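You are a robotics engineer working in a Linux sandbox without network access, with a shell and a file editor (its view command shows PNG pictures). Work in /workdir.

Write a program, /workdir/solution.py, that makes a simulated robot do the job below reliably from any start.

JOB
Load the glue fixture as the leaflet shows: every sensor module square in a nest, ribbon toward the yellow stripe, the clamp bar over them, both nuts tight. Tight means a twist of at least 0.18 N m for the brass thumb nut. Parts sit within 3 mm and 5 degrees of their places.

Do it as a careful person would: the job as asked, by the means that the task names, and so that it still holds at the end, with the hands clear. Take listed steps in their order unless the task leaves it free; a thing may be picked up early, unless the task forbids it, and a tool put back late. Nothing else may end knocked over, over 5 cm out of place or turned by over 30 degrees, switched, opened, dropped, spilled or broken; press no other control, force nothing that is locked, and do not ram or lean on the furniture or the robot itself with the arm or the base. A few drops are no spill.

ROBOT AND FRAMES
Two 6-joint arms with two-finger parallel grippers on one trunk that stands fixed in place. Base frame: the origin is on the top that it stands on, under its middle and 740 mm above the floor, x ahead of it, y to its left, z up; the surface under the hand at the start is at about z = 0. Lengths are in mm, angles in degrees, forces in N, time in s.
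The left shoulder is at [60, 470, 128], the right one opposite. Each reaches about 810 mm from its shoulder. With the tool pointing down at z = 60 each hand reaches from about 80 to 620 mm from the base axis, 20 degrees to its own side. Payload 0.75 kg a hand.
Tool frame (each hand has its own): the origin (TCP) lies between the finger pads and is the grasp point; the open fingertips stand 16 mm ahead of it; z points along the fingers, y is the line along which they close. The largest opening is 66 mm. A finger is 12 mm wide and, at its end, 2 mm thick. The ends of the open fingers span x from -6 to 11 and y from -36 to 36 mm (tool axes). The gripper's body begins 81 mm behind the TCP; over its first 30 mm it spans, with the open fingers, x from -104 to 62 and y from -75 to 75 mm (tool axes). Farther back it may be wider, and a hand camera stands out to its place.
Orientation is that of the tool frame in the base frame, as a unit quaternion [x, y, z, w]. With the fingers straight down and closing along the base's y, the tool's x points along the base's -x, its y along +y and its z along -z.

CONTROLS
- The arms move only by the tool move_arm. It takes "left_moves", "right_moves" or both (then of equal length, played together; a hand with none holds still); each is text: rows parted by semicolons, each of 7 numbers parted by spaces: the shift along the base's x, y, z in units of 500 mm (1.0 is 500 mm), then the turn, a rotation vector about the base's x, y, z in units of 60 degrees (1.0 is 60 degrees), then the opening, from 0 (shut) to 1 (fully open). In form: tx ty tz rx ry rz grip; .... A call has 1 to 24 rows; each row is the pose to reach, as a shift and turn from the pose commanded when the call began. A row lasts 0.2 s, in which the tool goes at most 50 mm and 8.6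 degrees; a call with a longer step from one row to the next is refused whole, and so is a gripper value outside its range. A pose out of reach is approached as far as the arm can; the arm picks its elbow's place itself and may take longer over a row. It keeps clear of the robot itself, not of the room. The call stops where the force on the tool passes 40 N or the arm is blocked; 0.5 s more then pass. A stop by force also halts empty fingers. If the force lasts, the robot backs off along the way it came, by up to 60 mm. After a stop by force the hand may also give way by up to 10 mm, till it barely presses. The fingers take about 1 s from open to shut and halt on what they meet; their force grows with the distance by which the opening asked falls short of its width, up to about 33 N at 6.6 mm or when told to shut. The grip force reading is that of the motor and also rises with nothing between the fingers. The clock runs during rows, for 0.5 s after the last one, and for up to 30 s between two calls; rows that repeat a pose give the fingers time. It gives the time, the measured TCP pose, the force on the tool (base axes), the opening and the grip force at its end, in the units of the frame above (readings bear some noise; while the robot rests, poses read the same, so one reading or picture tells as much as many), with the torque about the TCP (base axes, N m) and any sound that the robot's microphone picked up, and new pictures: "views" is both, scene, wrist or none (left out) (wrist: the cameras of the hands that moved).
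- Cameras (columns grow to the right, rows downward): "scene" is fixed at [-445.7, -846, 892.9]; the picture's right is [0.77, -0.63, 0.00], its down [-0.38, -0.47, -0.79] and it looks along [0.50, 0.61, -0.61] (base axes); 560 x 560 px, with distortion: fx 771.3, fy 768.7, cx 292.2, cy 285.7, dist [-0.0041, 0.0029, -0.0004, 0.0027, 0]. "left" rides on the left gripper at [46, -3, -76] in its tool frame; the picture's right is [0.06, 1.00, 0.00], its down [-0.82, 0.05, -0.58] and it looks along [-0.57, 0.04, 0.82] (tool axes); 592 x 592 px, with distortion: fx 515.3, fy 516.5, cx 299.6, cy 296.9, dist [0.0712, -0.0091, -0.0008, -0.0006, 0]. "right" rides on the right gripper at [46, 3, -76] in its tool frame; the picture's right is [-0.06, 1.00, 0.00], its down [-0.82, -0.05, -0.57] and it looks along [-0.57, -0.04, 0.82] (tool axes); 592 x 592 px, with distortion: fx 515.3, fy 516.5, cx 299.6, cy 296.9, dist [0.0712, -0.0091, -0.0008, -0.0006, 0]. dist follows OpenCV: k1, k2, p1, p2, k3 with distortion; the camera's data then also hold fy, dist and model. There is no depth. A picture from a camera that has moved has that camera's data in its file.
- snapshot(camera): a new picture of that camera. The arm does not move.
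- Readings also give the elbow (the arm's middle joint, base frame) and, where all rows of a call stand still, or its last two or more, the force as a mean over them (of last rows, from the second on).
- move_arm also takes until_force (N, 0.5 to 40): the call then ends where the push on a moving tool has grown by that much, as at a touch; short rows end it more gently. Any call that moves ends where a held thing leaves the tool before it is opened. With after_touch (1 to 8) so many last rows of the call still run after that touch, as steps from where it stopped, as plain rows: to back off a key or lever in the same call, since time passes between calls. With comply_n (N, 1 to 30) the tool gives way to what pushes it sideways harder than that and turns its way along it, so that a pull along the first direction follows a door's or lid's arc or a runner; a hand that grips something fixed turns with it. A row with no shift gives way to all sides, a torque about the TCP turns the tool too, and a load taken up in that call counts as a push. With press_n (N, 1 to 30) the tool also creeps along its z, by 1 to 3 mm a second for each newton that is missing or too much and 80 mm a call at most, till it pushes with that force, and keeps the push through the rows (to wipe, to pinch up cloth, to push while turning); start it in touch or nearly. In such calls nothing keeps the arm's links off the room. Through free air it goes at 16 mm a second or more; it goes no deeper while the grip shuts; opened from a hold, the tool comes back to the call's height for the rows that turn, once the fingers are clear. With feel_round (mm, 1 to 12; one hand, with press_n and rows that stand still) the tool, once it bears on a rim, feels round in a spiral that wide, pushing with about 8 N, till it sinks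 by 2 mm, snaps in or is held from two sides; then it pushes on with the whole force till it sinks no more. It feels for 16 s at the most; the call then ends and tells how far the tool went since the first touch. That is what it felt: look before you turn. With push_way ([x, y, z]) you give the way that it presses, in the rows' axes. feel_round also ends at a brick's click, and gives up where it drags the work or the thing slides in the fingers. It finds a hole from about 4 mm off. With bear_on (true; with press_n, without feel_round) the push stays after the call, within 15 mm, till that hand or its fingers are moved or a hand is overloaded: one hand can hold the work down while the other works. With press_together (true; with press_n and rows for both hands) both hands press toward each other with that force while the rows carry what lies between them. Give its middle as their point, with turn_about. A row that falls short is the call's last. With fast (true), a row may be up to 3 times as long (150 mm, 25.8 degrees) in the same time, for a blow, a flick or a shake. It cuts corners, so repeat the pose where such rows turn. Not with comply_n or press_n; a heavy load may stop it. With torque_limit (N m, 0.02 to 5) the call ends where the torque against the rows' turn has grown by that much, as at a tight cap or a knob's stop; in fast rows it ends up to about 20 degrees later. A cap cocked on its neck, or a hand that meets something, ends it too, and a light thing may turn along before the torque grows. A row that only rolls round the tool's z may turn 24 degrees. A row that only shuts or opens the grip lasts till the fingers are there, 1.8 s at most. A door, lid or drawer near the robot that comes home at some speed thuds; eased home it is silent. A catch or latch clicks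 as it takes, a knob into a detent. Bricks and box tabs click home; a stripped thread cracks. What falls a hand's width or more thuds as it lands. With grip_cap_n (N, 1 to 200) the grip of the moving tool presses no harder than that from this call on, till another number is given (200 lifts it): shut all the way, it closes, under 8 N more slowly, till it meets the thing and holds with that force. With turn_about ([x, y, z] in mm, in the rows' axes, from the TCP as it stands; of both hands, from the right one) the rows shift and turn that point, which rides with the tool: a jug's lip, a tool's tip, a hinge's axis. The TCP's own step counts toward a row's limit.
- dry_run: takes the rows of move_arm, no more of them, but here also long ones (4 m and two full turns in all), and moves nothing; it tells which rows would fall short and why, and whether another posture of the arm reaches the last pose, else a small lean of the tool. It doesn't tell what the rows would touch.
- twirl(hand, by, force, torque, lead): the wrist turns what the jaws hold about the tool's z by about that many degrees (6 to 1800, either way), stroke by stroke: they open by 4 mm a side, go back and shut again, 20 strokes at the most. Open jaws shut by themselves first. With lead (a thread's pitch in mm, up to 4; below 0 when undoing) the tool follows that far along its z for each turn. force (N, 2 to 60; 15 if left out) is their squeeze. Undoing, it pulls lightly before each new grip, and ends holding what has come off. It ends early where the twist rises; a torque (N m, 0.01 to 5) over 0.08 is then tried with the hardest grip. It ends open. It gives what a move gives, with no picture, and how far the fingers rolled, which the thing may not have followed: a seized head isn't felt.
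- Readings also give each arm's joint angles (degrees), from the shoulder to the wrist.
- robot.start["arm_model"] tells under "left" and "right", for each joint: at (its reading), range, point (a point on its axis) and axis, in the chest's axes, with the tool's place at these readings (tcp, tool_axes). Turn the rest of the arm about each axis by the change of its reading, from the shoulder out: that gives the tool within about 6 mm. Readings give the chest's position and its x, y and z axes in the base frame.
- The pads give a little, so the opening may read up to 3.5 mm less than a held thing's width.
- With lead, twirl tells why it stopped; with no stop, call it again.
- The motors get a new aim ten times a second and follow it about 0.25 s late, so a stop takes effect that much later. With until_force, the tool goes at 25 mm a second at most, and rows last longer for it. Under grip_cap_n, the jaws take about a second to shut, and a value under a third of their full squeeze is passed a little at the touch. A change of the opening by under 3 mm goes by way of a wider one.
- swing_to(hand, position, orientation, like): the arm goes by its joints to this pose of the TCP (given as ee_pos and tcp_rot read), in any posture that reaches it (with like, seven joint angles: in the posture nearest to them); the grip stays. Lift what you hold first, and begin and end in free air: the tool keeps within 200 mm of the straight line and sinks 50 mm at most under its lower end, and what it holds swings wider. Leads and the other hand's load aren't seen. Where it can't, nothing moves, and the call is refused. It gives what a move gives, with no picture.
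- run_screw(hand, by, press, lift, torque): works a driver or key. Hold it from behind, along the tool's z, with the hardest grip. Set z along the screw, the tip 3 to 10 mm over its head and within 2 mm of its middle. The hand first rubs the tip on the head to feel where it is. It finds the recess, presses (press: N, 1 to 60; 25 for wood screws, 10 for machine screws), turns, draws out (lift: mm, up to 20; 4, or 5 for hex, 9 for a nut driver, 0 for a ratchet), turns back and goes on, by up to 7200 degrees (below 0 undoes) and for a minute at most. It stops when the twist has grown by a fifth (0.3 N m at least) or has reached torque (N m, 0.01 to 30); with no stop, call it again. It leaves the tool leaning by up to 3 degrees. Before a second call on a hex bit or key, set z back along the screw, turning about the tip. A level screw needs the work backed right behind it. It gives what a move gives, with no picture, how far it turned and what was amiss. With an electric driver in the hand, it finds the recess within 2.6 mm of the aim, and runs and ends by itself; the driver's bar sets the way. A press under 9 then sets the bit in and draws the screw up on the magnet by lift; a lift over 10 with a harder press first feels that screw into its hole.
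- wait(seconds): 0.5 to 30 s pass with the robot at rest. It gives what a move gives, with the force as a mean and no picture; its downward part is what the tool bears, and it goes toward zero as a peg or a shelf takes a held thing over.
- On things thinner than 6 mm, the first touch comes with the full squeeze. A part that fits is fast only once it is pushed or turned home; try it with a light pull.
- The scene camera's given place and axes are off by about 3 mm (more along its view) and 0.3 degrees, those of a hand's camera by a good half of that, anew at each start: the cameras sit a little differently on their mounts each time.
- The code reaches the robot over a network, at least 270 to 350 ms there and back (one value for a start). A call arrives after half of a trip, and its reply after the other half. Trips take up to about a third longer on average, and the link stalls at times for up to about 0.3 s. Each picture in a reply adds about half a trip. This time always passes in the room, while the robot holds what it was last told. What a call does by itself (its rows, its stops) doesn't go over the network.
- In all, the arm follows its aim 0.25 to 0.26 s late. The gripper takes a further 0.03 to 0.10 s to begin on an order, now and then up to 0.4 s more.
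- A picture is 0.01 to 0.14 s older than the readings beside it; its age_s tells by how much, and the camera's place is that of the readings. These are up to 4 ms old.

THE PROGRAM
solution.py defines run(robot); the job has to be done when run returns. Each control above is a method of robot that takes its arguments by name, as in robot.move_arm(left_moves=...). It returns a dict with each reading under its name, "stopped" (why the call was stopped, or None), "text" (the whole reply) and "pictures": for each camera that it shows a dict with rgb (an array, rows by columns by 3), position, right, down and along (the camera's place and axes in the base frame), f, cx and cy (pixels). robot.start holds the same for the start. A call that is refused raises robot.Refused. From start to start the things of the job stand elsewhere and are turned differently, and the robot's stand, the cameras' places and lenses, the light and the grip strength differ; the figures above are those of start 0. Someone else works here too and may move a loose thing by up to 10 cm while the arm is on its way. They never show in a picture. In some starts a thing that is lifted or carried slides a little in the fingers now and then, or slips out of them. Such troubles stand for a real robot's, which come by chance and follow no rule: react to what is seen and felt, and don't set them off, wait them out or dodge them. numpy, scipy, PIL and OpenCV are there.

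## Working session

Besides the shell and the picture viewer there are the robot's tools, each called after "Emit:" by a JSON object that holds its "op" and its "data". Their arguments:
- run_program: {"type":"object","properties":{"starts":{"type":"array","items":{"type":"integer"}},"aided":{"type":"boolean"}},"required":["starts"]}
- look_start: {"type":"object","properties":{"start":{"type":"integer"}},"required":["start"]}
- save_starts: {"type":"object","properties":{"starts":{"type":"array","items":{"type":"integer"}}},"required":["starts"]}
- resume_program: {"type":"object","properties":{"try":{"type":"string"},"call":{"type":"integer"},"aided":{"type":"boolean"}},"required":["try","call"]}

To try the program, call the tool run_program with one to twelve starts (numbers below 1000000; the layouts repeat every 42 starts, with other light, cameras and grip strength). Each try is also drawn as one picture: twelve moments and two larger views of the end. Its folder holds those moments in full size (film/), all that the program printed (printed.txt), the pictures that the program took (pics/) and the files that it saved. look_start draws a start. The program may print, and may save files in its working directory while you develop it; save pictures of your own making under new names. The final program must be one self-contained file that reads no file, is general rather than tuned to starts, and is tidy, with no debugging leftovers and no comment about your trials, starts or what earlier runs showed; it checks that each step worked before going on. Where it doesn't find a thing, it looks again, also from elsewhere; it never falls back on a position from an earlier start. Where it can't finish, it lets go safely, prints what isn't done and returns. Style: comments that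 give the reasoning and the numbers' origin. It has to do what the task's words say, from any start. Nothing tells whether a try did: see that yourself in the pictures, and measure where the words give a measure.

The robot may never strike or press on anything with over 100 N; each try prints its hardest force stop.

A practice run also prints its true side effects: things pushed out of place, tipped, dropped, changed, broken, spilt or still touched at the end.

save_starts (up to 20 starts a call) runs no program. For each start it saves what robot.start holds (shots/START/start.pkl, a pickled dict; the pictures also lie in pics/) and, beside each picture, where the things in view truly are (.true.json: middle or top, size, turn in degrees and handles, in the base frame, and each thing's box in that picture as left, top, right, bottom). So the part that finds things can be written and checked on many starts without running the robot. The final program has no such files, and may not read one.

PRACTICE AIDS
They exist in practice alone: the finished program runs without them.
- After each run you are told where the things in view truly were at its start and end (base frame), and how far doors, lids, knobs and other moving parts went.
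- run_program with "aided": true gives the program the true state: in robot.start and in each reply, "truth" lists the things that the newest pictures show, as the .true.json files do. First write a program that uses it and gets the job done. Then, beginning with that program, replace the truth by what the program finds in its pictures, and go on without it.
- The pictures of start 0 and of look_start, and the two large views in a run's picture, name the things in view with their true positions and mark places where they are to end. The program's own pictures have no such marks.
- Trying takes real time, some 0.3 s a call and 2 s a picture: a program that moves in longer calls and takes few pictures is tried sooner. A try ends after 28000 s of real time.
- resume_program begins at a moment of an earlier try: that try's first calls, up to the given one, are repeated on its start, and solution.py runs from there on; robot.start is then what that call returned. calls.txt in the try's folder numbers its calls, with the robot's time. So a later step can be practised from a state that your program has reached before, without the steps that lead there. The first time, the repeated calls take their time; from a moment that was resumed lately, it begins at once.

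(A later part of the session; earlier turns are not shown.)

```bash
cd /workdir && cat src/35_kinematics.py src/40_arm.py
```

```text
# ---------------------------------------------------------------- kinematics
# Joints: waist, shoulder, elbow, forearm roll, wrist pitch, wrist roll. Lengths and ranges are those of
# robot.start["arm_model"]. `side` is +1 for the left arm and -1 for the right, its mirror image.
SHOULDER = np.array([60.0, 470.0, 128.0])
UPPER_ARM, FOREARM, HAND = (59.55, 0.0, 300.0), 300.0, 200.0
JOINT_LOW = np.array([-175, -104, 2, -175, -105, -175.0])
JOINT_HIGH = np.array([175, 70, 178, 175, 126, 175.0])
DOWN = pose(turn=(0, 180, 0))  # fingers down, closing along y, the camera on the -x side
FLANGE = pose(turn=(0, 90, 0))  # from the wrist's axes to the tool's


def about(axis, angle, shift=(0, 0, 0)):
    c, s = np.cos(np.radians(angle)), np.sin(np.radians(angle))
    i, j = (axis + 1) % 3, (axis + 2) % 3
    T = np.eye(4)
    T[i, i], T[i, j], T[j, i], T[j, j] = c, -s, s, c
    T[:3, 3] = shift
    return T


def elbow_frame(side, q):
    return about(2, -side * q[0], SHOULDER * (1, side, 1)) @ about(1, q[1]) @ about(1, q[2] - 90, UPPER_ARM)


def forward(side, q):
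    wrist = about(0, -side * q[3], (FOREARM, 0, 0)) @ about(1, q[4]) @ about(0, -side * q[5])
    return elbow_frame(side, q) @ wrist @ about(1, 90, (HAND, 0, 0))


def inverse(side, T):
    """The joint angles (elbow up, wrist bent down) for a tool pose, or None where the arm is too short."""
    x, y, z = T[:3, 3] - HAND * T[:3, 2] - SHOULDER * (1, side, 1)
    upper, bend = norm(UPPER_ARM), np.degrees(np.arctan2(UPPER_ARM[0], UPPER_ARM[2]))
    cosine = (x * x + y * y + z * z - upper ** 2 - FOREARM ** 2) / (2 * upper * FOREARM)
    if abs(cosine) >= 1:
        return None
    fold = np.arccos(cosine)
    lean = np.arctan2(np.hypot(x, y), z) - np.arctan2(FOREARM * np.sin(fold), upper + FOREARM * cosine)
    q = [-side * np.degrees(np.arctan2(y, x)), np.degrees(lean) - bend, np.degrees(fold) + bend]
    R = elbow_frame(side, q)[:3, :3].T @ T[:3, :3] @ FLANGE[:3, :3].T
    a, b, c = np.degrees([np.arctan2(R[1, 0], -R[2, 0]), np.arccos(np.clip(R[0, 0], -1, 1)),
                          np.arctan2(R[0, 1], R[0, 2])])
    return np.array(q + [-side * a, b, -side * c])


def difference(A, B):
    """Shift and turn, in base axes, from pose B to pose A."""
    return np.r_[A[:3, 3] - B[:3, 3], turn_of(A @ inv(B))]


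def jacobian(side, q, frame=np.eye(4)):
    """How a frame on the tool shifts and turns per degree of each joint."""
    here = forward(side, q) @ frame
    return np.stack([difference(forward(side, q + step) @ frame, here) / 0.01 for step in 0.01 * np.eye(6)], 1)


def reach(side, T, margin=6.0):
    """As inverse, but None also where a joint would come within `margin` degrees of its end or the elbow of straight."""
    q = inverse(side, T)
    fine = q is not None and (q > JOINT_LOW + margin).all() and (q < JOINT_HIGH - margin).all()
    return q if fine and q[2] > 22 + 2 * margin and q[4] > 5 else None


# ---------------------------------------------------------------- arms
FULL_OPENING = 66.0
# Friction leaves each joint this many degrees behind its command (half the dead band, measured with small steps).
FRICTION = np.array([0.18, 0.7, 0.35, 0.12, 0.08, 0.12])
ROW_SHIFT, ROW_TURN = 36.0, 6.5  # three quarters of what a row may do
SLOW = 0.06  # the pace of fine moves, 2 mm a row: a jerk would scatter the joints over their dead bands


class Trouble(Exception):
    """A step did not work; the caller looks again and tries anew."""


def rows_between(A, B):
    d = difference(B, A)
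    return max(norm(d[:3]) / ROW_SHIFT, norm(d[3:]) / ROW_TURN)


def subdivided(path, step):
    """The joint angles along a path after its first point, no joint changing by more than `step` at a time."""
    return [a + t * (b - a) for a, b in zip(path, path[1:])
            for t in np.linspace(0, 1, int(np.abs(b - a).max() / step) + 2)[1:]]


class Arm:
    """One arm. `joints` and `tool` tell where it truly is: its readings plus the offsets found with the camera."""

    def __init__(self, robot, name):
        self.robot, self.name, self.side = robot, name, 1 if name == "left" else -1
        self.offsets = np.zeros(6)
        self.lead = np.zeros(6)  # how far the command stands ahead of the joints, their sag left aside
        self.push = np.zeros(6)  # the part of that lead which presses on something
        self.facing = DOWN  # the commanded orientation: the sum of all turns since the start, when it is straight down
        self.opening = FULL_OPENING
        self.load = None  # the thing in the fingers, with its pose in the tool's frame
        self.bench = np.array(COLOURS["table"], float)
        self.note(robot.start)
        # The camera sits a little differently on its mount than it is given, so find the fingers in its picture.
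        picture = Picture(robot.start["pictures"][name])
        given = inv(forward(self.side, self.read)) @ picture.pose
        fingers = fit(picture, finger_shape(self.width), inv(given), spread=(2, 2, 2, 0.2, 0.2, 0.2),
                      reaches=(25, 15, 8, 4, 3, 2))
        self.mount = inv(fingers.T) if fingers.share > 0.4 else given

    def note(self, reply):
        # The third of the seven angles is a dummy. They are rounded to 0.1 degree; the tool's place is finer.
        q = np.delete(reply[self.name + "_joint angles"], 2)
        rest = reply[self.name + "_ee_pos"] - forward(self.side, q)[:3, 3]
        self.read, self.width = q + np.linalg.pinv(jacobian(self.side, q)[:3]) @ rest, reply[self.name + "_width"]
        return reply

    @property
    def joints(self):
        return self.read + self.offsets

    @property
    def tool(self):
        return forward(self.side, self.joints)

    @property
    def twist(self):
        """The last joint's angle, counted clockwise."""
        return -self.side * self.read[5]

    @property
    def aim(self):
        """Where the tool would go if what it presses on gave way."""
        return forward(self.side, self.joints + self.push)

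    def play(self, moves, **options):
        """Sends rows of shifts and turns, which count from the last command. After a stop the robot starts afresh."""
        rows = np.c_[np.array(moves) / np.repeat((500, 60), 3), np.full(len(moves), self.opening / FULL_OPENING)]
        text = ";".join(" ".join(f"{v:.5f}" for v in row) for row in rows)
        reply = self.note(self.robot.move_arm(**{self.name + "_moves": text}, **options))
        self.facing = pose(turn=moves[-1][3:]) @ self.facing
        stopped = reply["stopped"] or "out of reach" in reply["text"] and "out of reach"
        if stopped:
            self.facing, (self.lead, self.push) = forward(self.side, self.read), np.zeros((2, 6))
            if "torque_limit" not in options or "torque" not in stopped:
                raise Trouble(f"the {self.name} arm was stopped ({stopped})")
        return reply

    def send(self, commands, **options):
        """Plays joint commands (as read, the lead included)."""
        origin = forward(self.side, self.read + self.lead)
        reply = self.play([difference(forward(self.side, q), origin) for q in commands], **options)
        self.lead = commands[-1] - self.read
        return reply

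    def roll(self, angle, step=20, **options):
        """Turns the last joint alone, clockwise as seen from behind, and tells whether a twist stopped it.

        The axis is the commanded one: about the sagging tool's own axis the other joints would have to move too.
        """
        turns = np.linspace(0, angle, int(abs(angle) / step) + 2)[1:]
        before = self.read
        reply = self.play([np.r_[0, 0, 0, turn * self.facing[:3, 2]] for turn in turns], **options)
        if not reply["stopped"]:
            self.lead[:5] += (before - self.read)[:5]
        return bool(reply["stopped"])

    def relax(self):
        """Takes the command back to the joints. Nothing moves, but the arm neither presses nor creeps any more."""
        self.send([self.read + share * self.lead for share in (0.67, 0.33, 0)])
        self.lead, self.push = np.zeros((2, 6))

    def follow(self, path, touching=False, pace=1.0):
        """Moves through true joint angles, each joint's command leading by its friction.

        In free air what remains of the lead beyond the friction is sag and is forgotten, so that the next move
        corrects it; in touch it is the push and is kept.
        """
        commands, last, lead = [self.read + self.lead], self.joints + self.push, self.lead - self.push
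        for q in subdivided([last, *path], 2.0):
            moving = np.abs(q - last) > 0.06
            lead, last = np.where(moving, np.sign(q - last) * FRICTION, lead), np.where(moving, q, last)
            commands.append(q - self.offsets + lead)
        poses = [forward(self.side, q) for q in commands]
        length = np.cumsum([0] + [rows_between(a, b) + 1e-6 for a, b in zip(poses, poses[1:])]) / pace
        # Start and end gently: a row covers a third of the usual way, the next two thirds.
        count = int(np.ceil(length[-1] + 2 * min(length[-1], 1)))
        steps = np.minimum(np.minimum(np.arange(1, count + 1), np.arange(count, 0, -1)), 3)
        marks = np.cumsum(steps) / steps.sum() * length[-1]
        commands = np.array([np.interp(marks, length, column) for column in np.transpose(commands)]).T
        for part in np.array_split(commands, np.ceil(count / 22)):
            self.send(part)
        self.push = (path[-1] - self.joints) * touching
        self.lead = self.push + np.clip(self.lead - self.push, -FRICTION, FRICTION)

    def line(self, T):
        """The joint angles along the straight way to a tool pose."""
        here = self.aim
        d = difference(T, here)
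        count = int(3 * rows_between(here, T)) + 1
        path = [reach(self.side, pose(here[:3, 3] + t * d[:3], t * d[3:]) @ pose(turn=turn_of(here)), 0)
                for t in np.arange(1, count + 1) / count]
        if any(q is None for q in path):
            raise Trouble(f"the {self.name} arm cannot go straight to {T[:3, 3].round()}")
        return path

    def move(self, T, **options):
        self.follow(self.line(T), **options)

    def settle(self, T):
        """Comes to a pose from above, so that the shoulder, which has by far the most friction, need not turn back."""
        miss = difference(T, self.tool)
        if norm(miss[:2]) > 3 or norm(miss[3:]) > 2 or not -10 < miss[2] < 1.5:
            self.move(moved(T, z=10), pace=0.5)
            self.move(moved(T, z=4), pace=SLOW)
        for _ in range(3):
            sink = self.tool[2, 3] - T[2, 3]
            if sink > 0.8:
                self.move(moved(self.tool, z=0.3 - sink), pace=SLOW)
        self.nudge(T)

    def nudge(self, T, touching=False):
        """Takes out a small miss sideways and in yaw with the wrist alone; the waist slips in steps of over 1 mm."""
        tips, wanted = pose((0, 0, TIP_Z)), [0, 1, 5]
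        if not touching:
            self.relax()
        for _ in range(1 if touching else 4):
            miss = difference(T @ tips, self.tool @ tips)[wanted]
            if norm(miss * (1, 1, 2)) < 0.35:
                break
            step = np.linalg.solve(jacobian(self.side, self.joints, tips)[wanted, 3:], miss)
            self.follow([self.joints + self.push + np.r_[0, 0, 0, step]], touching, SLOW / 2)

    def hold(self, **options):
        """One row that stands still."""
        before = self.read
        reply = self.send([self.read + self.lead], **options)
        self.push = (self.push + before - self.read) * self.push.any()
        return reply

    def set_opening(self, opening, force=200):
        self.opening = float(np.clip(opening, 0, FULL_OPENING))
        self.hold(grip_cap_n=force)

    def look(self):
        return View(self, self.hold(views="wrist")["pictures"][self.name])
```

```bash
cd /workdir && cat src/30_fitting.py src/45_views.py
```

```text
# ---------------------------------------------------------------- fitting a shape to a picture


class Outline:
    """The points where a shape at pose T (in the camera) should show a change of colour in the picture."""

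    def __init__(self, picture, shape, T, others=(), spacing=4.0):
        e, eye = shape.edges, np.r_[inv(T)[:3, 3], 1]
        e = e[(e[:, 6:10] @ eye > 0) != (e[:, 10:14] @ eye > 0)]  # one face seen, the other not
        a, b = apply(T, e[:, :3]), apply(T, e[:, 3:6])
        length = np.linalg.norm(unit(a) - unit(b), axis=1) * picture.f
        count = np.where(length > 1, np.ceil(length / spacing), 0).astype(int)
        ids = np.repeat(np.arange(len(e)), count)
        share = (np.arange(len(ids)) - np.repeat(np.cumsum(count) - count, count) + 0.5) / count[ids]
        e = e[ids]
        points = e[:, :3] + share[:, None] * (e[:, 3:6] - e[:, :3])
        seen = apply(T, points)
        keep = (seen[:, 2] > 20) & picture.inside(picture.project(seen), 3)
        e, points, seen = e[keep], points[keep], seen[keep]
        pixels, piece = picture.project(seen), e[:, 14].astype(int)
        along = unit(picture.project(apply(T, points + 0.1 * unit(e[:, 3:6] - e[:, :3]))) - pixels)
        normal = np.c_[along[:, 1], -along[:, 0]]
        middle = picture.project(apply(T, points + 0.1 * unit(shape.spheres[piece, :3] - points)))
        normal *= -np.sign(((middle - pixels) * normal).sum(1))[:, None]  # outward from the piece
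        keep = np.zeros(len(points), bool)
        contrast = np.zeros((len(points), 3))
        if len(points):
            # Keep a point only if its piece is in sight just inside it and something else shows just outside.
            rays = picture.rays(np.vstack([pixels - 1.2 * normal, pixels + 1.2 * normal]))
            inner, outer = cast([(shape, T), *others], rays)[1].reshape(2, -1)
            depth = cast([(shape, T), *others], picture.rays(pixels + 0.3 * normal))[0]
            contrast = picture.palette[outer] - picture.palette[inner]
            keep = ((inner == shape.material[piece]) & (depth > np.linalg.norm(seen, axis=1) - 0.8)
                    & (np.linalg.norm(contrast, axis=1) > 0.25))
        self.points, self.pixels, self.normal = points[keep], pixels[keep], normal[keep]
        self.contrast, self.piece = contrast[keep], piece[keep]

    def __len__(self):
        return len(self.points)

    def response(self, picture, steps):
        """How well the picture shows each point's change of colour at these steps along its normal (about 0 to 1)."""
        along = np.c_[self.normal[:, 1], -self.normal[:, 0]]
        places = self.pixels[:, None] + self.normal[:, None] * np.r_[steps[0] - 1, steps, steps[-1] + 1][:, None]
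        colour = sum(picture.sample(places + k * along[:, None]) for k in (-1, 0, 1)) / 3
        level = cv2.blur(colour, (7, 1)) + 8
        change = colour[:, 2:] - colour[:, :-2]
        way = unit(self.contrast)[:, None]
        relative = change / level[:, 1:-1]
        fitting = (relative * way).sum(2)
        fitting -= 0.5 * np.linalg.norm(relative - fitting[..., None] * way, axis=2)
        # The peak's place is read from the plain change, which unlike the relative one is not drawn to the dark side.
        return fitting / (0.5 * np.linalg.norm(self.contrast, axis=1)[:, None]), (change * way).sum(2)

    def search(self, picture, reach):
        """The offset along each normal to the best matching edge, and that match's weight."""
        steps = np.arange(-reach - 1, reach + 2.0)
        match, change = self.response(picture, steps)
        peak = (change[:, 1:-1] >= change[:, :-2]) & (change[:, 1:-1] > change[:, 2:])
        worth = np.clip(match[:, 1:-1], 0, 0.7) * peak * np.exp(-0.5 * (steps[1:-1] / (0.8 * reach)) ** 2)
        rows, k = np.arange(len(self)), worth.argmax(1) + 1
        before, at, after = change[rows, k - 1], change[rows, k], change[rows, k + 1]
        offset = steps[k] + np.clip(0.5 * (before - after) / np.minimum(before - 2 * at + after, -1e-6), -0.5, 0.5)
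        return offset, np.clip((match[rows, k] - 0.08) / 0.35, 0, 1) * (worth.max(1) > 0)


class Fit:
    """A fitted pose T in the camera, the share of the outline found there, and the pose's covariance."""

    def __init__(self, T, share=0.0, count=0, covariance=None):
        self.T, self.share, self.count = T, share, count
        self.covariance = np.eye(6) * 1e4 if covariance is None else covariance


def fit(picture, shape, T, others=(), prior=None, spread=(30, 30, 30, 10, 10, 10), reaches=(10, 7, 5, 3, 3, 2)):
    """Moves a shape from T till its outline lies on the picture's edges.

    `spread` tells how far (mm, degrees, in the shape's own axes) it may lie from the pose `prior`.
    """
    prior = T if prior is None else prior
    pull = np.diag(1 / np.square(np.array(spread, float)))
    for reach in reaches:
        line = Outline(picture, shape, T, others)
        if len(line) < 12:
            return Fit(T)
        offset, weight = line.search(picture, reach)
        goal = ((line.pixels + line.normal * offset[:, None]) * line.normal).sum(1)

        def across(U):
            return (picture.project(apply(U, line.points)) * line.normal).sum(1)

        for scale in (reach, 0.6 * reach, 0.4 * reach):
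            now = across(T)
            J = np.stack([across(T @ pose(d[:3], d[3:])) - now for d in 0.01 * np.eye(6)], 1) / 0.01
            miss = goal - now
            # Neighbouring points err alike, so each counts as a measurement good to 1.5 px only.
            w = weight / (1 + (miss / max(scale, 0.8)) ** 2) ** 2 / 1.5 ** 2
            away = inv(prior) @ T
            information = J.T @ (J * w[:, None]) + pull
            step = np.linalg.solve(information, J.T @ (w * miss) - pull @ np.r_[away[:3, 3], turn_of(away)])
            T = T @ pose(step[:3], step[3:])
    # The shapes are good to 0.5 mm, which from close by is more than the edges' 1.5 px.
    found = (weight > 0.25) & (np.abs(goal - across(T)) < np.maximum(1.5, 0.5 * picture.f / apply(T, line.points)[:, 2]))
    return Fit(T, found.mean(), int(found.sum()), np.linalg.inv(information))


def nut_edges():
    """The nut's sharp edges as pairs of points: the bore's mouth, and three rims with 24 teeth each."""
    rings = []
    for radii, z, count in (((3.35, 3.35), 15, 16), ((12.3, 11.7), 15, 48), ((13, 12.35), 14.3, 48), ((13, 12.35), 5.7, 48)):
        a, r = np.arange(count + 1) * 2 * np.pi / count, np.resize(radii, count + 1)
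        points = np.c_[r * np.cos(a), r * np.sin(a), np.full(count + 1, z)]
        rings.append(np.stack([points[:-1], points[1:]], 1))
    return np.vstack(rings)


def fit_teeth(picture, T, rough):
    """The pose of a nut seen from close by, `rough` mm about T. It mirrors its surroundings, so any edge counts.

    The share tells how far the best pose stands out from the others: about 1 for a nut, under 0.7 for none.
    """
    edges, eye = nut_edges(), inv(T)[:3, 3]
    middles = edges.mean(1)
    edges = edges[(middles[:, 2] > 10) | (((eye - middles) * unit(middles * (1, 1, 0))).sum(1) > 15)] - (0, 0, 15)
    top, sight = T @ pose((0, 0, 15)), unit(eye - (0, 0, 15))
    slopes = [cv2.Sobel(picture.image, -1, dx, 1 - dx) / 8 for dx in (1, 0)]

    def varied(x):
        """x holds shifts in the top's plane and along the line of sight, and a turn; each unit is about a pixel."""
        return top @ pose(0.2 * np.r_[x[:2], 0] + x[2] * sight, x[3:])

    def strength(x, shifts=np.zeros((1, 2))):
        a, b = np.moveaxis(picture.project(apply(varied(x), edges)), 1, 0)
        places = np.stack([a + t * (b - a) for t in (0.2, 0.5, 0.8)]).reshape(1, -1, 2) + shifts[:, None]
        gx, gy = (picture.sample(places, slope).reshape(len(shifts), 3, -1, 3).mean(1) for slope in slopes)
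        along = unit(b - a)
        return np.sqrt(np.linalg.norm(gx * along[:, 1:] - gy * along[:, :1], axis=2)).mean(1)

    def grid(half, step):
        line = np.arange(-half, half + step, step) * picture.f / top[2, 3]
        return np.stack(np.meshgrid(line, line), -1).reshape(-1, 2)

    shifts = grid(rough, 0.3)
    starts = [np.array([0, 0, depth, 0, 0, yaw]) for depth in np.linspace(-rough, rough, 3) * 0.7 for yaw in range(0, 15, 3)]
    coarse = np.array([strength(x, shifts) for x in starts])
    found = []
    for k in np.argsort(-coarse.max(1))[:3]:
        ray = inv(top)[:3, :3] @ picture.rays(picture.project(top[:3, 3]) + shifts[coarse[k].argmax()])[0]
        start = starts[k] + np.r_[(inv(top)[:2, 3] - ray[:2] * inv(top)[2, 3] / ray[2]) / 0.2, 0, 0, 0, 0]
        simplex = start + 1.5 * np.vstack([np.zeros(6), np.eye(6)])
        found.append(minimize(lambda x: -strength(x)[0], start, method="Nelder-Mead",
                              options={"initial_simplex": simplex, "xatol": 0.1, "fatol": 1e-3}))
    best = min(found, key=lambda result: result.fun)
    U = varied(best.x) @ pose((0, 0, -15))
    return Fit(U @ flat(0, 0, 0, -yaw_of(inv(T) @ U)), -0.55 * (best.fun / np.median(strength(best.x, grid(6, 1))) + 1), len(edges))


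# ---------------------------------------------------------------- finding things by their colours
LIGHT, DARK, YELLOW, BLUE, GREEN = range(5)


def ramp(x, zero, one):
    return np.clip((x - zero) / (one - zero), 0, 1)


class View(Picture):
    """A hand camera's picture. Its place follows the arm's offsets, also those found after it was taken."""

    def __init__(self, arm, data):
        super().__init__(data)
        self.arm, self.read = arm, arm.read
        self.fingers = (finger_shape(arm.width), inv(arm.mount))
        # The green bench top gives the white balance. Its excess of green is the same in warm and in cold light.
        r, g, b = np.moveaxis(np.log(self.image + 4), 2, 0)
        bench = (np.abs(2 * g - r - b - 0.39) < 0.13) & (np.abs(r - b) < 0.45) & (g > np.log(60))
        if bench.mean() > 0.08:
            arm.bench = np.median(self.image[bench], axis=0)
        r, g, b = np.moveaxis(np.log(self.image * (COLOURS["table"] / arm.bench) + 4), 2, 0)
        level = np.exp((r + g + b) / 3) / np.mean(COLOURS["table"])
        yellow, blue = ramp(r - b, 0.15, 0.35) * ramp(level, 0.35, 0.5), ramp(b - r, 0.3, 0.45)
        dark = ramp(level, 0.85, 0.65) * np.maximum(ramp(g - r, 0.2, 0.12), ramp(level, 0.55, 0.4))
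        green = ramp(g - r, 0.1, 0.18) * (1 - blue) * (1 - dark)
        light = ramp(level, 0.75, 0.95) * (1 - np.maximum(np.maximum(yellow, blue), green))
        self.kinds = np.dstack([light, dark * (1 - yellow) * (1 - blue), yellow, blue, green]).astype(np.float32)
        grid = np.stack(np.meshgrid(np.arange(2, self.width, 4), np.arange(2, self.height, 4)), -1)
        covered = np.isfinite(cast([self.fingers], self.rays(grid))[0]).reshape(grid.shape[:2])
        covered = cv2.dilate(covered.astype(np.uint8), np.ones((3, 3)))
        self.clear = 1 - cv2.resize(covered, (self.width, self.height)).astype(np.float32)

    def hues(self):
        """This view with its hues stressed over its brightness, which misleads where brass glints or a shadow falls."""
        def stressed(colours):
            logs = np.log(colours + 6)
            return 2 * logs - 1.55 * logs.mean(-1, keepdims=True) + 2.5

        view = copy.copy(self)
        view.image = np.exp(stressed(self.image * (COLOURS["table"] / self.arm.bench))).astype(np.float32)
        view.palette = stressed(np.exp(self.palette))
        return view

    def camera_at(self, offsets):
        return forward(self.arm.side, self.read + offsets) @ self.arm.mount

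    @property
    def camera(self):
        return self.camera_at(self.arm.offsets)

    def pixels(self, points):
        return self.project(apply(inv(self.camera), points))

    def shows(self, points):
        """Which of these points are inside the picture and not behind a finger."""
        pixels = self.pixels(points)
        return self.inside(pixels) & (self.sample(pixels[None], self.clear)[0] > 0.5)

    def from_above(self, corner, size, cell, z):
        """The kinds of colour and the visible part of a level patch at height z, as maps indexed [x, y]."""
        x, y = np.meshgrid(*(corner[k] + cell * np.arange(size[k]) for k in (0, 1)), indexing="ij")
        pixels = self.pixels(np.dstack([x, y, np.full_like(x, z)]))
        seen = self.sample(pixels, self.clear) * self.inside(pixels).astype(np.float32)
        return np.dstack([self.sample(pixels, self.kinds[..., k].copy()) * seen for k in range(5)]), seen


def rect(x, y, half_x, half_y, middle_x=0):
    return (np.abs(x - middle_x) < half_x) & (np.abs(y) < half_y)


# A pattern lists regions of a thing's top view as (kind of colour, whether it should be there, region).
def fixture_pattern(x, y):
    return [(LIGHT, True, rect(x, y, 46, 136) & ~rect(x, y, 38, 101, 12)), (DARK, True, rect(x, y, 24, 99)),
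            (YELLOW, True, rect(x, y, 8, 99, 37)), (LIGHT, False, rect(x, y, 62, 152) & ~rect(x, y, 51, 141))]


def module_pattern(x, y):
    lens = np.hypot(x, y) < 8
    return [(LIGHT, True, rect(x, y, 16, 10) & ~lens), (DARK, True, lens),
            (LIGHT, False, rect(x, y, 24, 18) & ~rect(x, y, 18, 12))]


def bar_pattern(x, y):
    return [(DARK, True, rect(x, y, 22, 129) & ~rect(x, y, 16, 100, 9)), (YELLOW, True, rect(x, y, 3, 100, 20.3)),
            (DARK, False, rect(x, y, 36, 143) & ~rect(x, y, 27, 134))]


def nut_pattern(x, y):
    r = np.hypot(x, y)
    return [(YELLOW, True, (r > 4) & (r < 12)), (YELLOW, False, (r > 17) & (r < 22))]


def tray_pattern(x, y):
    return [(BLUE, True, rect(x, y, 43, 98)), (BLUE, False, rect(x, y, 58, 113) & ~rect(x, y, 47, 102))]


def leaflet_pattern(x, y):
    """Only the foot of the card, since its upper part lies elsewhere in each view."""
    return [(LIGHT, True, rect(x, y, 15, 205, 17)), (GREEN, True, rect(x, y, 15, 205, -17)),
            (GREEN, True, rect(x, y, 12, 240, 10) & (np.abs(y) > 214))]


class Kind:
    """A kind of thing: its shape and its pattern, which lies at height `top` and is sought on a grid of `cell` mm."""

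    def __init__(self, name, shape, pattern=None, top=0, cell=5, yaws=()):
        self.name, self.shape, self.top, self.cell, self.yaws = name, shape, top, cell, yaws
        self.radius = np.hypot(*shape.corners[:, :2].T).max()
        self.low, self.high = shape.corners.min(0), shape.corners.max(0)
        line = cell * np.arange(-(self.radius + 20) // cell + 1, (self.radius + 20) // cell + 1)
        x, y = np.meshgrid(line, line, indexing="ij")
        self.masks = [[(kind, there, (mask / mask.sum()).astype(np.float32))
                       for kind, there, mask in pattern(x * c + y * s, y * c - x * s)]
                      for c, s in zip(np.cos(np.radians(yaws)), np.sin(np.radians(yaws)))]

    def spot(self, views, z=0.0, near=None, within=None, most=6, least=0.1):
        """The best matches of the pattern for a thing standing at height z, as (score, pose), best first."""
        corners = np.vstack([view.on_plane([(u, v) for u in (0, view.width) for v in (0, view.height)], z, view.camera)
                             for view in views])[:, :2]
        low, high = np.clip((corners.min(0) - self.radius / 2, corners.max(0) + self.radius / 2), *BENCH)
        if near is not None:
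            low, high = np.clip((near[:2] - within - self.radius - 15, near[:2] + within + self.radius + 15), low, high)
        size = ((high - low) // self.cell).astype(int) + 1
        kinds, seen = map(sum, zip(*(view.from_above(low, size, self.cell, z + self.top) for view in views)))
        kinds, seen = kinds / np.maximum(seen, 1e-3)[..., None], np.minimum(seen, 1)
        scores = []
        for regions in self.masks:
            # What no view shows counts as a poor match, but not as a contradiction.
            scores.append(np.prod([0.3 + cv2.filter2D(((kinds[..., kind] if there else 1 - kinds[..., kind]) - 0.3) * seen,
                                                      -1, mask, borderType=cv2.BORDER_CONSTANT)
                                   for kind, there, mask in regions], axis=0))
        best, yaw = np.max(scores, axis=0), self.yaws[np.argmax(scores, axis=0)]
        found = []
        while len(found) < most and best.max() > least:
            i, j = np.unravel_index(best.argmax(), best.shape)
            place = low + self.cell * np.array([i, j])
            if near is None or norm(place - near[:2]) < within:
                found.append((best[i, j], flat(*place, z, yaw[i, j])))
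            cv2.circle(best, (int(j), int(i)), int(max(20, self.radius / 2) / self.cell), 0, -1)
        return found


BENCH = np.array([[-150.0, -750.0], [650.0, 750.0]])  # all that a hand can reach
FIXTURE = Kind("fixture", fixture_shape(), fixture_pattern, 14, 5, np.arange(0, 360, 5))
MODULE = Kind("sensor module", module_shape(), module_pattern, 12, 2, np.arange(0, 180, 15))
BAR = Kind("clamp bar", bar_shape(), bar_pattern, 8, 3, np.arange(0, 360, 3))
NUT = Kind("thumb nut", nut_shape(), nut_pattern, 13, 2, np.zeros(1))
TRAY = Kind("tray", Shape([("tray", box(-45, 45, -100, 100, 0, 8))]), tray_pattern, 8, 3, np.arange(0, 180, 3))
LEAFLET = Kind("leaflet", leaflet_shape(), leaflet_pattern, 0, 4, np.arange(-90, 90, 2))
STAND = Kind("robot's stand", stand_shape())

# How much each kind of colour (light, dark, yellow, blue, green) speaks for a material of the module.
EVIDENCE = np.zeros((len(COLOURS) + 1, 5), np.float32)
EVIDENCE[[MATERIAL[name] for name in ("housing", "lens", "board", "plug")]] = [
    (1, -0.3, -1, -1, -1), (-0.7, 0.7, 0, -1, -1), (-0.7, 0.2, 0, -1, 0.3), (0, 0, 0, 4, 0)]


def align_module(view, poses, slide=12, half=34):
    """Draws a module as this view would show it in each pose, slides it to match, and returns the poses, best first."""
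    middle, z = poses[0][:2, 3], poses[0][2, 3] + MODULE.top
    kinds, _ = view.from_above(middle - half - slide, [2 * (half + slide) + 1] * 2, 1, z)
    x, y = np.meshgrid(*(m + np.arange(-half, half + 1) for m in middle), indexing="ij")
    eye = inv(view.camera)
    rays = unit(apply(eye, np.c_[x.ravel(), y.ravel(), np.full(x.size, z)]))
    found = []
    for T in poses:
        piece = MODULE.shape.cast(eye @ T, rays)[1].reshape(x.shape)
        drawn = EVIDENCE[np.where(piece < 0, -1, MODULE.shape.material[piece])]
        score = sum(cv2.matchTemplate(kinds[..., k].copy(), drawn[..., k].copy(), cv2.TM_CCORR) for k in range(5))
        shift = np.array(np.unravel_index(score.argmax(), score.shape)) - slide
        found.append((score.max() / drawn.max(2).sum(), pose((*shift, 0)) @ T))
    return sorted(found, key=lambda match: -match[0])
```

```bash
cd /workdir && cat src/50_scene.py src/60_planning.py
```

```text
# ---------------------------------------------------------------- what lies where


class Thing:
    """A thing at pose T. `count` tells on how many outline points that rests; `placed`, that it is where it belongs."""

    def __init__(self, kind, T, count=0):
        self.kind, self.T, self.count, self.placed = kind, T, count, False

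    @property
    def place(self):
        return self.T[:3, 3]


class Calibration:
    """A Kalman filter for both arms' joint offsets and the fixture's x, y and yaw, fed with sights of the fixture.

    The offsets drift with the posture and the load, so the newest sight rules where the hand is working.
    """

    def __init__(self, arms, fixture):
        self.arms, self.fixture = arms, fixture
        self.covariance = np.diag(np.r_[np.full(12, 2.0), 100, 100, 20] ** 2)
        self.postures = {}

    def update(self, view, seen):
        arm, k = view.arm, 6 * self.arms.index(view.arm)
        own = slice(k, k + 6)
        travel = norm((view.read - self.postures.get(arm, view.read))[:5])
        self.postures[arm] = view.read
        self.covariance[own, own] += np.eye(6) * (0.06 ** 2 + (0.004 * travel) ** 2)
        prior = np.r_[self.arms[0].offsets, self.arms[1].offsets, self.fixture.place[:2], yaw_of(self.fixture.T)]
        noise = seen.covariance + np.diag(np.repeat((0.15, 0.05), 3) ** 2)

        def miss(x):
            away = inv(view.camera_at(x[own]) @ seen.T) @ flat(x[12], x[13], 0, x[14])
            return np.r_[away[:3, 3], turn_of(away)]

        x = prior
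        for _ in range(3):
            H = np.stack([miss(x + d) - miss(x) for d in 0.01 * np.eye(15)], 1) / 0.01
            gain = self.covariance @ H.T @ np.linalg.inv(H @ self.covariance @ H.T + noise)
            x = prior - gain @ (miss(x) + H @ (prior - x))
        self.covariance -= gain @ H @ self.covariance
        self.arms[0].offsets, self.arms[1].offsets, self.fixture.T = x[:6], x[6:12], flat(x[12], x[13], 0, x[14])


def level(T):
    return flat(*T[:3, 3], yaw_of(T))


# A fit counts as a sight of the thing from this share and number of outline points on. Look-alikes (a nest's rim,
# the trunk's foot, a bar that is matched one window off) stay below.
CONVINCING = {FIXTURE: (0.6, 150), MODULE: (0.5, 25), BAR: (0.62, 100), NUT: (0.8, 18)}


def convincing(kind, seen):
    return seen.share > CONVINCING[kind][0] and seen.count >= CONVINCING[kind][1]


class Scene:
    """What is known of the bench: the fixture, the leaflet, the tray and the parts that are not in a hand."""

    def __init__(self, arms):
        self.arms, self.things = arms, [Thing(STAND, np.eye(4))]
        self.fixture = self.calibration = None
        self.lost = []  # where parts that have gone missing were last known to be

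    def all(self, kind):
        return [thing for thing in self.things if thing.kind is kind]

    def loose(self, kind):
        return [thing for thing in self.all(kind) if not thing.placed]

    def on_fixture(self, point):
        x, y, _ = apply(inv(self.fixture.T), point)
        return abs(x) < 44 and abs(y) < 134

    def on_stud(self, T):
        """Whether a nut at pose T has its bore over a stud."""
        x, y, z = apply(inv(self.fixture.T), T[:3, 3])
        return min(np.hypot(x, y - stud) for stud in STUD_YS) < 3 and COLLAR_TOP < z < STUD_TOP

    def behind(self, view, leave_out=()):
        """The fingers, their load and the known things near the line of sight, as shapes in the camera."""
        eye, load = inv(view.camera), view.arm.load
        shapes = [(thing.kind.shape, eye @ thing.T) for thing in self.things
                  if thing not in leave_out and thing.kind is not STAND and view.inside(view.pixels(thing.place), -900)]
        if load and load not in leave_out:
            shapes.append((load.kind.shape, inv(view.arm.mount) @ load.T))
        return shapes + [view.fingers]

    def measure(self, view, kind, guesses, spread, leave_out=(), rough=6.0):
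        """The best fit from these poses, which may be `rough` mm off."""
        guesses = [inv(view.camera) @ T for T in guesses]
        distance = norm(guesses[0][:3, 3])
        if kind is NUT and distance < 140:
            fits = [fit_teeth(view, T, rough + 1.5) for T in guesses]
        else:
            picture, others = view.hues() if kind in (BAR, NUT) else view, self.behind(view, leave_out)
            reaches = np.geomspace(np.clip(rough * view.f / distance, 5, 24), 2, 6).round().astype(int)
            fits = [fit(picture, kind.shape, T, others, spread=spread, reaches=reaches) for T in guesses]
        return max(fits, key=lambda f: f.share * np.sqrt(f.count))

    def find_fixture(self, views):
        """Finds the fixture in views whose cameras may still be some centimetres off, and calibrates the arms by it."""
        sights = [(view, self.measure(view, FIXTURE, [T], (30, 30, 30, 10, 10, 10), [self.fixture], 12))
                  for view in views for _, T in FIXTURE.spot([view], most=1, least=0.04)]
        for view, seen in sorted(sights, key=lambda sight: -sight[1].count):
            if seen.share > 0.75 and seen.count > 300:
                if self.fixture is None:
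                    self.fixture = Thing(FIXTURE, level(view.camera @ seen.T))
                    self.calibration = Calibration(self.arms, self.fixture)
                    self.things.append(self.fixture)
                if abs(yaw_of(inv(self.fixture.T) @ view.camera @ seen.T)) < 20:
                    self.calibrate(view, seen)

    def calibrate(self, view, seen):
        before = self.fixture.T
        self.calibration.update(view, seen)
        for thing in self.things:
            if thing.placed:
                thing.T = self.fixture.T @ inv(before) @ thing.T

    def locate_hand(self, view):
        """Sets the arm's offsets by the fixture, and tells whether this view shows enough of it."""
        seen = self.measure(view, FIXTURE, [self.fixture.T], (8, 8, 8, 3, 3, 3), [self.fixture], 4)
        if convincing(FIXTURE, seen):
            self.calibrate(view, seen)
        return convincing(FIXTURE, seen)

    def find_bystanders(self, views):
        """The leaflet and the tray only have to be kept clear of, so their rough places will do."""
        for kind in (LEAFLET, TRAY):
            for _, T in kind.spot(views, most=1, least=0.3):
                self.things = [thing for thing in self.things if thing.kind is not kind] + [Thing(kind, T)]

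    def hidden(self, view, point, kinds=(LEAFLET, STAND)):
        """Whether the line of sight to a point meets a thing of these kinds."""
        eye = inv(view.camera)
        shapes = [(thing.kind.shape, eye @ thing.T) for thing in self.things if thing.kind in kinds]
        return np.isfinite(cast(shapes, unit(apply(eye, [point])))[0][0])

    def fit_part(self, view, kind, T, leave_out):
        """The part that lies near pose T as this view shows it, or None."""
        guesses, tilt = [T], 10 if self.on_fixture(T[:3, 3]) else 2
        if kind is MODULE:
            # From afar a module is little more than a grey box, so its ribbon's end is told by trying both.
            matches = align_module(view, [level(T) @ flat(0, 0, 0, yaw) for yaw in range(0, 360, 10)])
            if matches[0][0] < 0.4:
                return None
            guesses = [matches[0][1], next(U for _, U in matches if abs(yaw_of(inv(U) @ matches[0][1])) > 120)]
        spread = (20, 20, 5, tilt, tilt, 0.01 if kind is NUT else 20)
        seen = self.measure(view, kind, guesses, spread, leave_out, 3 if kind is MODULE else 6)
        seen = self.measure(view, kind, [view.camera @ seen.T], spread, leave_out, 2)
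        part = Thing(kind, view.camera @ seen.T, seen.count)
        return part if convincing(kind, seen) and tilt_of(part.T) < 8 + 1.5 * tilt else None

    def detect(self, view, kind, near=None, within=None):
        """Adds the loose parts of this kind that the view shows, or betters the places of those already known."""
        eye = view.camera[:3, 3]
        for _, T in kind.spot([view], near=near, within=within, most=2 if kind is BAR else 6):
            # The pattern was sought at table height; along the same line of sight it may lie on the fixture.
            top = T[:3, 3] + (0, 0, kind.top)
            raised = top + (eye - top) * NEST_FLOOR / (eye - top)[2]
            if self.on_fixture(raised):
                T[:3, 3] = raised - (0, 0, kind.top - 2)
            same = self.at(kind, T)
            # Parts printed on the leaflet do not count.
            if self.hidden(view, top) or any(thing.placed for thing in same):
                continue
            part = self.fit_part(view, kind, T, same)
            same = self.at(kind, part.T) if part else []
            if part and all(part.count > thing.count and not thing.placed for thing in same):
                self.things = [thing for thing in self.things if thing not in same] + [part]

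    def at(self, kind, T):
        """The known parts that a part at pose T would be the same as: two of them cannot lie that close."""
        return [thing for thing in self.all(kind) if norm((thing.place - T[:3, 3])[:2]) < min(kind.radius + 8, 90)]

    def gaps(self, balls, leave_out=(), limit=30.0):
        """The distance from these balls to each thing; that to the bystanders less the doubt about their places."""
        doubt = {LEAFLET: 12, TRAY: 2}
        return np.array([limit] + [thing.kind.shape.gap(thing.T, balls, limit + doubt.get(thing.kind, 0))
                                   - doubt.get(thing.kind, 0) for thing in self.things if thing not in leave_out])


# ---------------------------------------------------------------- planning
CARRY = 66.0  # the fingertips' height on the way: what they hold clears the studs (44) and an askew module (47)


def tips_of(T):
    return apply(T, (TIP_X, 0, TIP_Z))


def raised(T, height=CARRY):
    return moved(T, z=max(height - tips_of(T)[2], 0))


class Grasp:
    """A way to grip a part across `width`: T is the tool's pose in the part's frame. Leaning lengthens the reach.

    The tips are `height` over the part's underside: a module's must end above its nest's rim (4.3 mm), and a nut's
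    must reach below its disc (5 mm). A nut sits near the wrist's axis, to be spun; the others between the tips' middles.
    """

    def __init__(self, kind, turn, lean, width, height, cost=0):
        self.lean, self.width, self.cost = lean, width, cost + abs(lean) / 6
        tips = pose((-0.7 if kind is NUT else -TIP_X, 0, -TIP_Z))
        self.T = flat(0, 0, height + 0.06 * abs(lean), turn) @ pose(turn=(0, lean, 0)) @ DOWN @ tips


LEANS = (0, 12, -12, 24, -24)
GRASPS = {
    MODULE: [Grasp(MODULE, turn, lean, width, 6.2, cost) for lean in LEANS
             for turn, width, cost in ((0, 20.3, 0), (180, 20.3, 0), (90, 32.5, 2), (-90, 32.5, 2))],
    BAR: [Grasp(BAR, turn, lean, 45.8, 2.5) for lean in LEANS for turn in (90, -90)],
    NUT: [Grasp(NUT, turn, lean, NUT_WIDTH, 2.8) for lean in LEANS[:3] for turn in range(0, 360, 30)],
}


def body_balls(kind):
    """Points that fill a part's bounding box, as balls."""
    lines = [np.linspace(a, b, int((b - a) / 9) + 2) for a, b in zip(kind.low, kind.high)]
    return np.stack(np.meshgrid(*lines, 0), -1).reshape(-1, 4)


def carried(T, balls):
    return np.c_[apply(T, balls[:, :3]), balls[:, 3]]


class Planner:
    """Chooses hands, grips and ways that the arms can reach and that keep clear of everything known."""

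    def __init__(self, scene):
        self.scene = scene

    def gaps(self, arm, q, balls, leave_out=()):
        """The distances from the forearm and from balls that ride with the tool to each thing."""
        forearm = np.array([(x, 0, 0, 36) for x in (150, 200, 250)])
        balls = np.vstack([carried(forward(arm.side, q), balls), carried(elbow_frame(arm.side, q), forearm)])
        return self.scene.gaps(balls, leave_out)

    def strain(self, arm, poses, balls, leave_out=()):
        """What it costs to work in these tool poses: more with little room, a stretched elbow or a wrist near its end."""
        postures = [reach(arm.side, T) for T in poses]
        if any(q is None for q in postures):
            return np.inf
        gaps = np.min([self.gaps(arm, q, balls, leave_out) for q in postures], axis=0)
        stretch = max(ramp(q[2], 62, 34) * 5 + ramp(abs(q[5]), 150, 169) * 3 for q in postures)
        return np.inf if gaps.min() < 0.3 else stretch + (12 / (gaps + 2) - 12 / 32).sum()

    def access(self, arm, part, T, grasp):
        """The (strain, opening) for gripping a part, or letting it go, where it lies at pose T."""
        tool = T @ grasp.T
        if part.kind is NUT and self.scene.on_stud(T):
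            # A leaning hand cannot spin it, and the camera has to look along the fixture to find the stud.
            if grasp.lean or tool[:2, 0] @ unit((T - self.scene.fixture.T)[:2, 3]) < 0.7:
                return np.inf, 0
        best = (np.inf, 0)
        for room, cost in ((18, 0), (8, 3)):
            if best[0] > cost + 2:
                strain = self.strain(arm, [tool, raised(tool)], hand_balls(grasp.width + room), [part])
                best = min(best, (strain + cost + grasp.cost / 2, grasp.width + room))
        return best

    def options(self, part, T):
        """The strain of each arm with each grasp."""
        return np.array([[self.access(arm, part, T, grasp)[0] for grasp in GRASPS[part.kind]] for arm in self.scene.arms])

    def direct(self, part, starts, ends):
        """The best (cost, arm, grasp) from the options at the start and at the end."""
        grasps = GRASPS[part.kind]
        if part.kind is NUT:  # it is round, so the hand may arrive turned any way
            leans = np.array([grasp.lean for grasp in grasps])
            ends = np.transpose([ends[:, leans == lean].min(1) for lean in leans])
        hand, k = np.unravel_index((starts + ends).argmin(), starts.shape)
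        return (starts + ends)[hand, k], self.scene.arms[hand], grasps[k]

    def free_spots(self, part, places):
        """Poses on the table at these places where the part would lie well clear of all else, with their costs."""
        yaws = (0,) if part.kind is NUT else (0, 180, 30, 210, -30, 150, 60, 240, -60, 120, 90, -90)
        spots = [flat(x, y, 0, yaw_of(self.scene.fixture.T) + yaw) for x, y in places for yaw in yaws]
        balls = body_balls(part.kind)
        gaps = [self.scene.gaps(carried(T, balls[balls[:, 2] == 0]), [part]).min() for T in spots]
        return [((30 - gap) / 5, T) for gap, T in zip(gaps, spots) if gap > 12]

    def transfer(self, part, goal):
        """The next move toward a goal as (cost, arm, grasp, where to): there, or to a spot where a hand can take it anew."""
        starts, ends = self.options(part, part.T), self.options(part, goal)
        best = (*self.direct(part, starts, ends), goal)
        relay = 8  # the cost of setting down and picking up once more
        if best[0] > relay + 4 and np.isfinite(starts).any() and np.isfinite(ends).any():
            # Both hands reach a band along the middle of the bench.
            spots = self.free_spots(part, [(x, y) for x in range(90, 400, 30) for y in range(-90, 91, 30)])
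            spots.sort(key=lambda spot: spot[0] + np.hypot(spot[1][0, 3] - 60, abs(spot[1][1, 3]) + 470) / 20)
            for k, (cost, T) in enumerate(spots):
                if k > 12 and np.isfinite(best[0]) or k > 80:
                    break
                between = self.options(part, T)
                first, second = self.direct(part, starts, between), self.direct(part, between, ends)
                total = relay + cost + first[0] + second[0]
                if total < best[0]:
                    best = (total, *first[1:], T)
        return best

    def route(self, arm, T):
        """Joint angles from where the arm is to a tool pose, drawing the hand in and up as far as things require."""
        start, goal = arm.joints, reach(arm.side, T, 0)
        if goal is None:
            raise Trouble(f"the {arm.name} arm does not reach {T[:3, 3].round()}")
        balls = hand_balls(arm.width)[::-1]
        if arm.load:
            balls = np.vstack([balls, carried(arm.load.T, body_balls(arm.load.kind))])
        needed = np.minimum(np.minimum(self.gaps(arm, start, balls), self.gaps(arm, goal, balls)) - 2, 10)

        def drawn(q, radius, rise):
            U = forward(arm.side, q)
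            out = (U[:3, 3] - SHOULDER * (1, arm.side, 1)) * (1, 1, 0)
            return reach(arm.side, moved(U, *(unit(out) * (np.clip(norm(out), *radius) - norm(out)) + (0, 0, rise))), 0)

        def sweep(a, b):
            """The joints move evenly, but the height is held to its straight course."""
            heights = forward(arm.side, a)[2, 3], forward(arm.side, b)[2, 3]
            path = subdivided([a, b], 4.0)
            poses = [forward(arm.side, q) for q in path]
            return [reach(arm.side, moved(U, z=np.interp(k + 1, (0, len(path)), heights) - U[2, 3]), 0)
                    for k, U in enumerate(poses)]

        for rise in (0, 40, 100, 200):
            for radius in ((0, 999), (230, 450), (270, 380), (300, 300)):
                corners = [start, drawn(start, radius, rise), drawn(goal, radius, rise), goal]
                if any(q is None for q in corners):
                    continue
                path = [q for a, b in zip(corners, corners[1:]) for q in sweep(a, b)]
                if all(q is not None and (self.gaps(arm, q, balls) > needed).all() for q in path):
                    return path
        raise Trouble(f"the {arm.name} arm finds no clear way to {T[:3, 3].round()}")

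    def stroke(self, arm):
        """The least and the greatest twist of the wrist through which the gripper's body can spin where it is."""
        balls = hand_balls(FULL_OPENING)
        blocked = [twist for twist in range(-180, 181, 10)
                   if abs(twist) > 170 or self.gaps(arm, np.r_[arm.joints[:5], -arm.side * twist], balls[balls[:, 3] > 0]).min() < 3]
        return max(t for t in blocked if t < arm.twist) + 20, min(t for t in blocked if t > arm.twist) - 20

    def viewpoint(self, arm, point, distance, roll):
        """The best (cost, tool pose) that shows a point steeply and clear of the fingers, the wrist near this roll."""
        sight = arm.mount[:3, :3] @ unit(np.array([0, -0.2, 1]))
        balls, best = hand_balls(FULL_OPENING), (np.inf, None)
        for lean in (-22, -5, 10):
            for heading in range(0, 360, 30):
                T = flat(0, 0, 0, heading) @ pose(turn=(0, -lean, 0)) @ DOWN
                T[:3, 3] = point - T[:3, :3] @ (arm.mount[:3, 3] + distance * sight)
                cost = self.strain(arm, [T], balls) + abs(lean + 22) / 10
                if np.isfinite(cost):
                    best = min(best, (cost + abs(reach(arm.side, T)[5] - roll) / 25, T), key=lambda b: b[0])
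        return best
```

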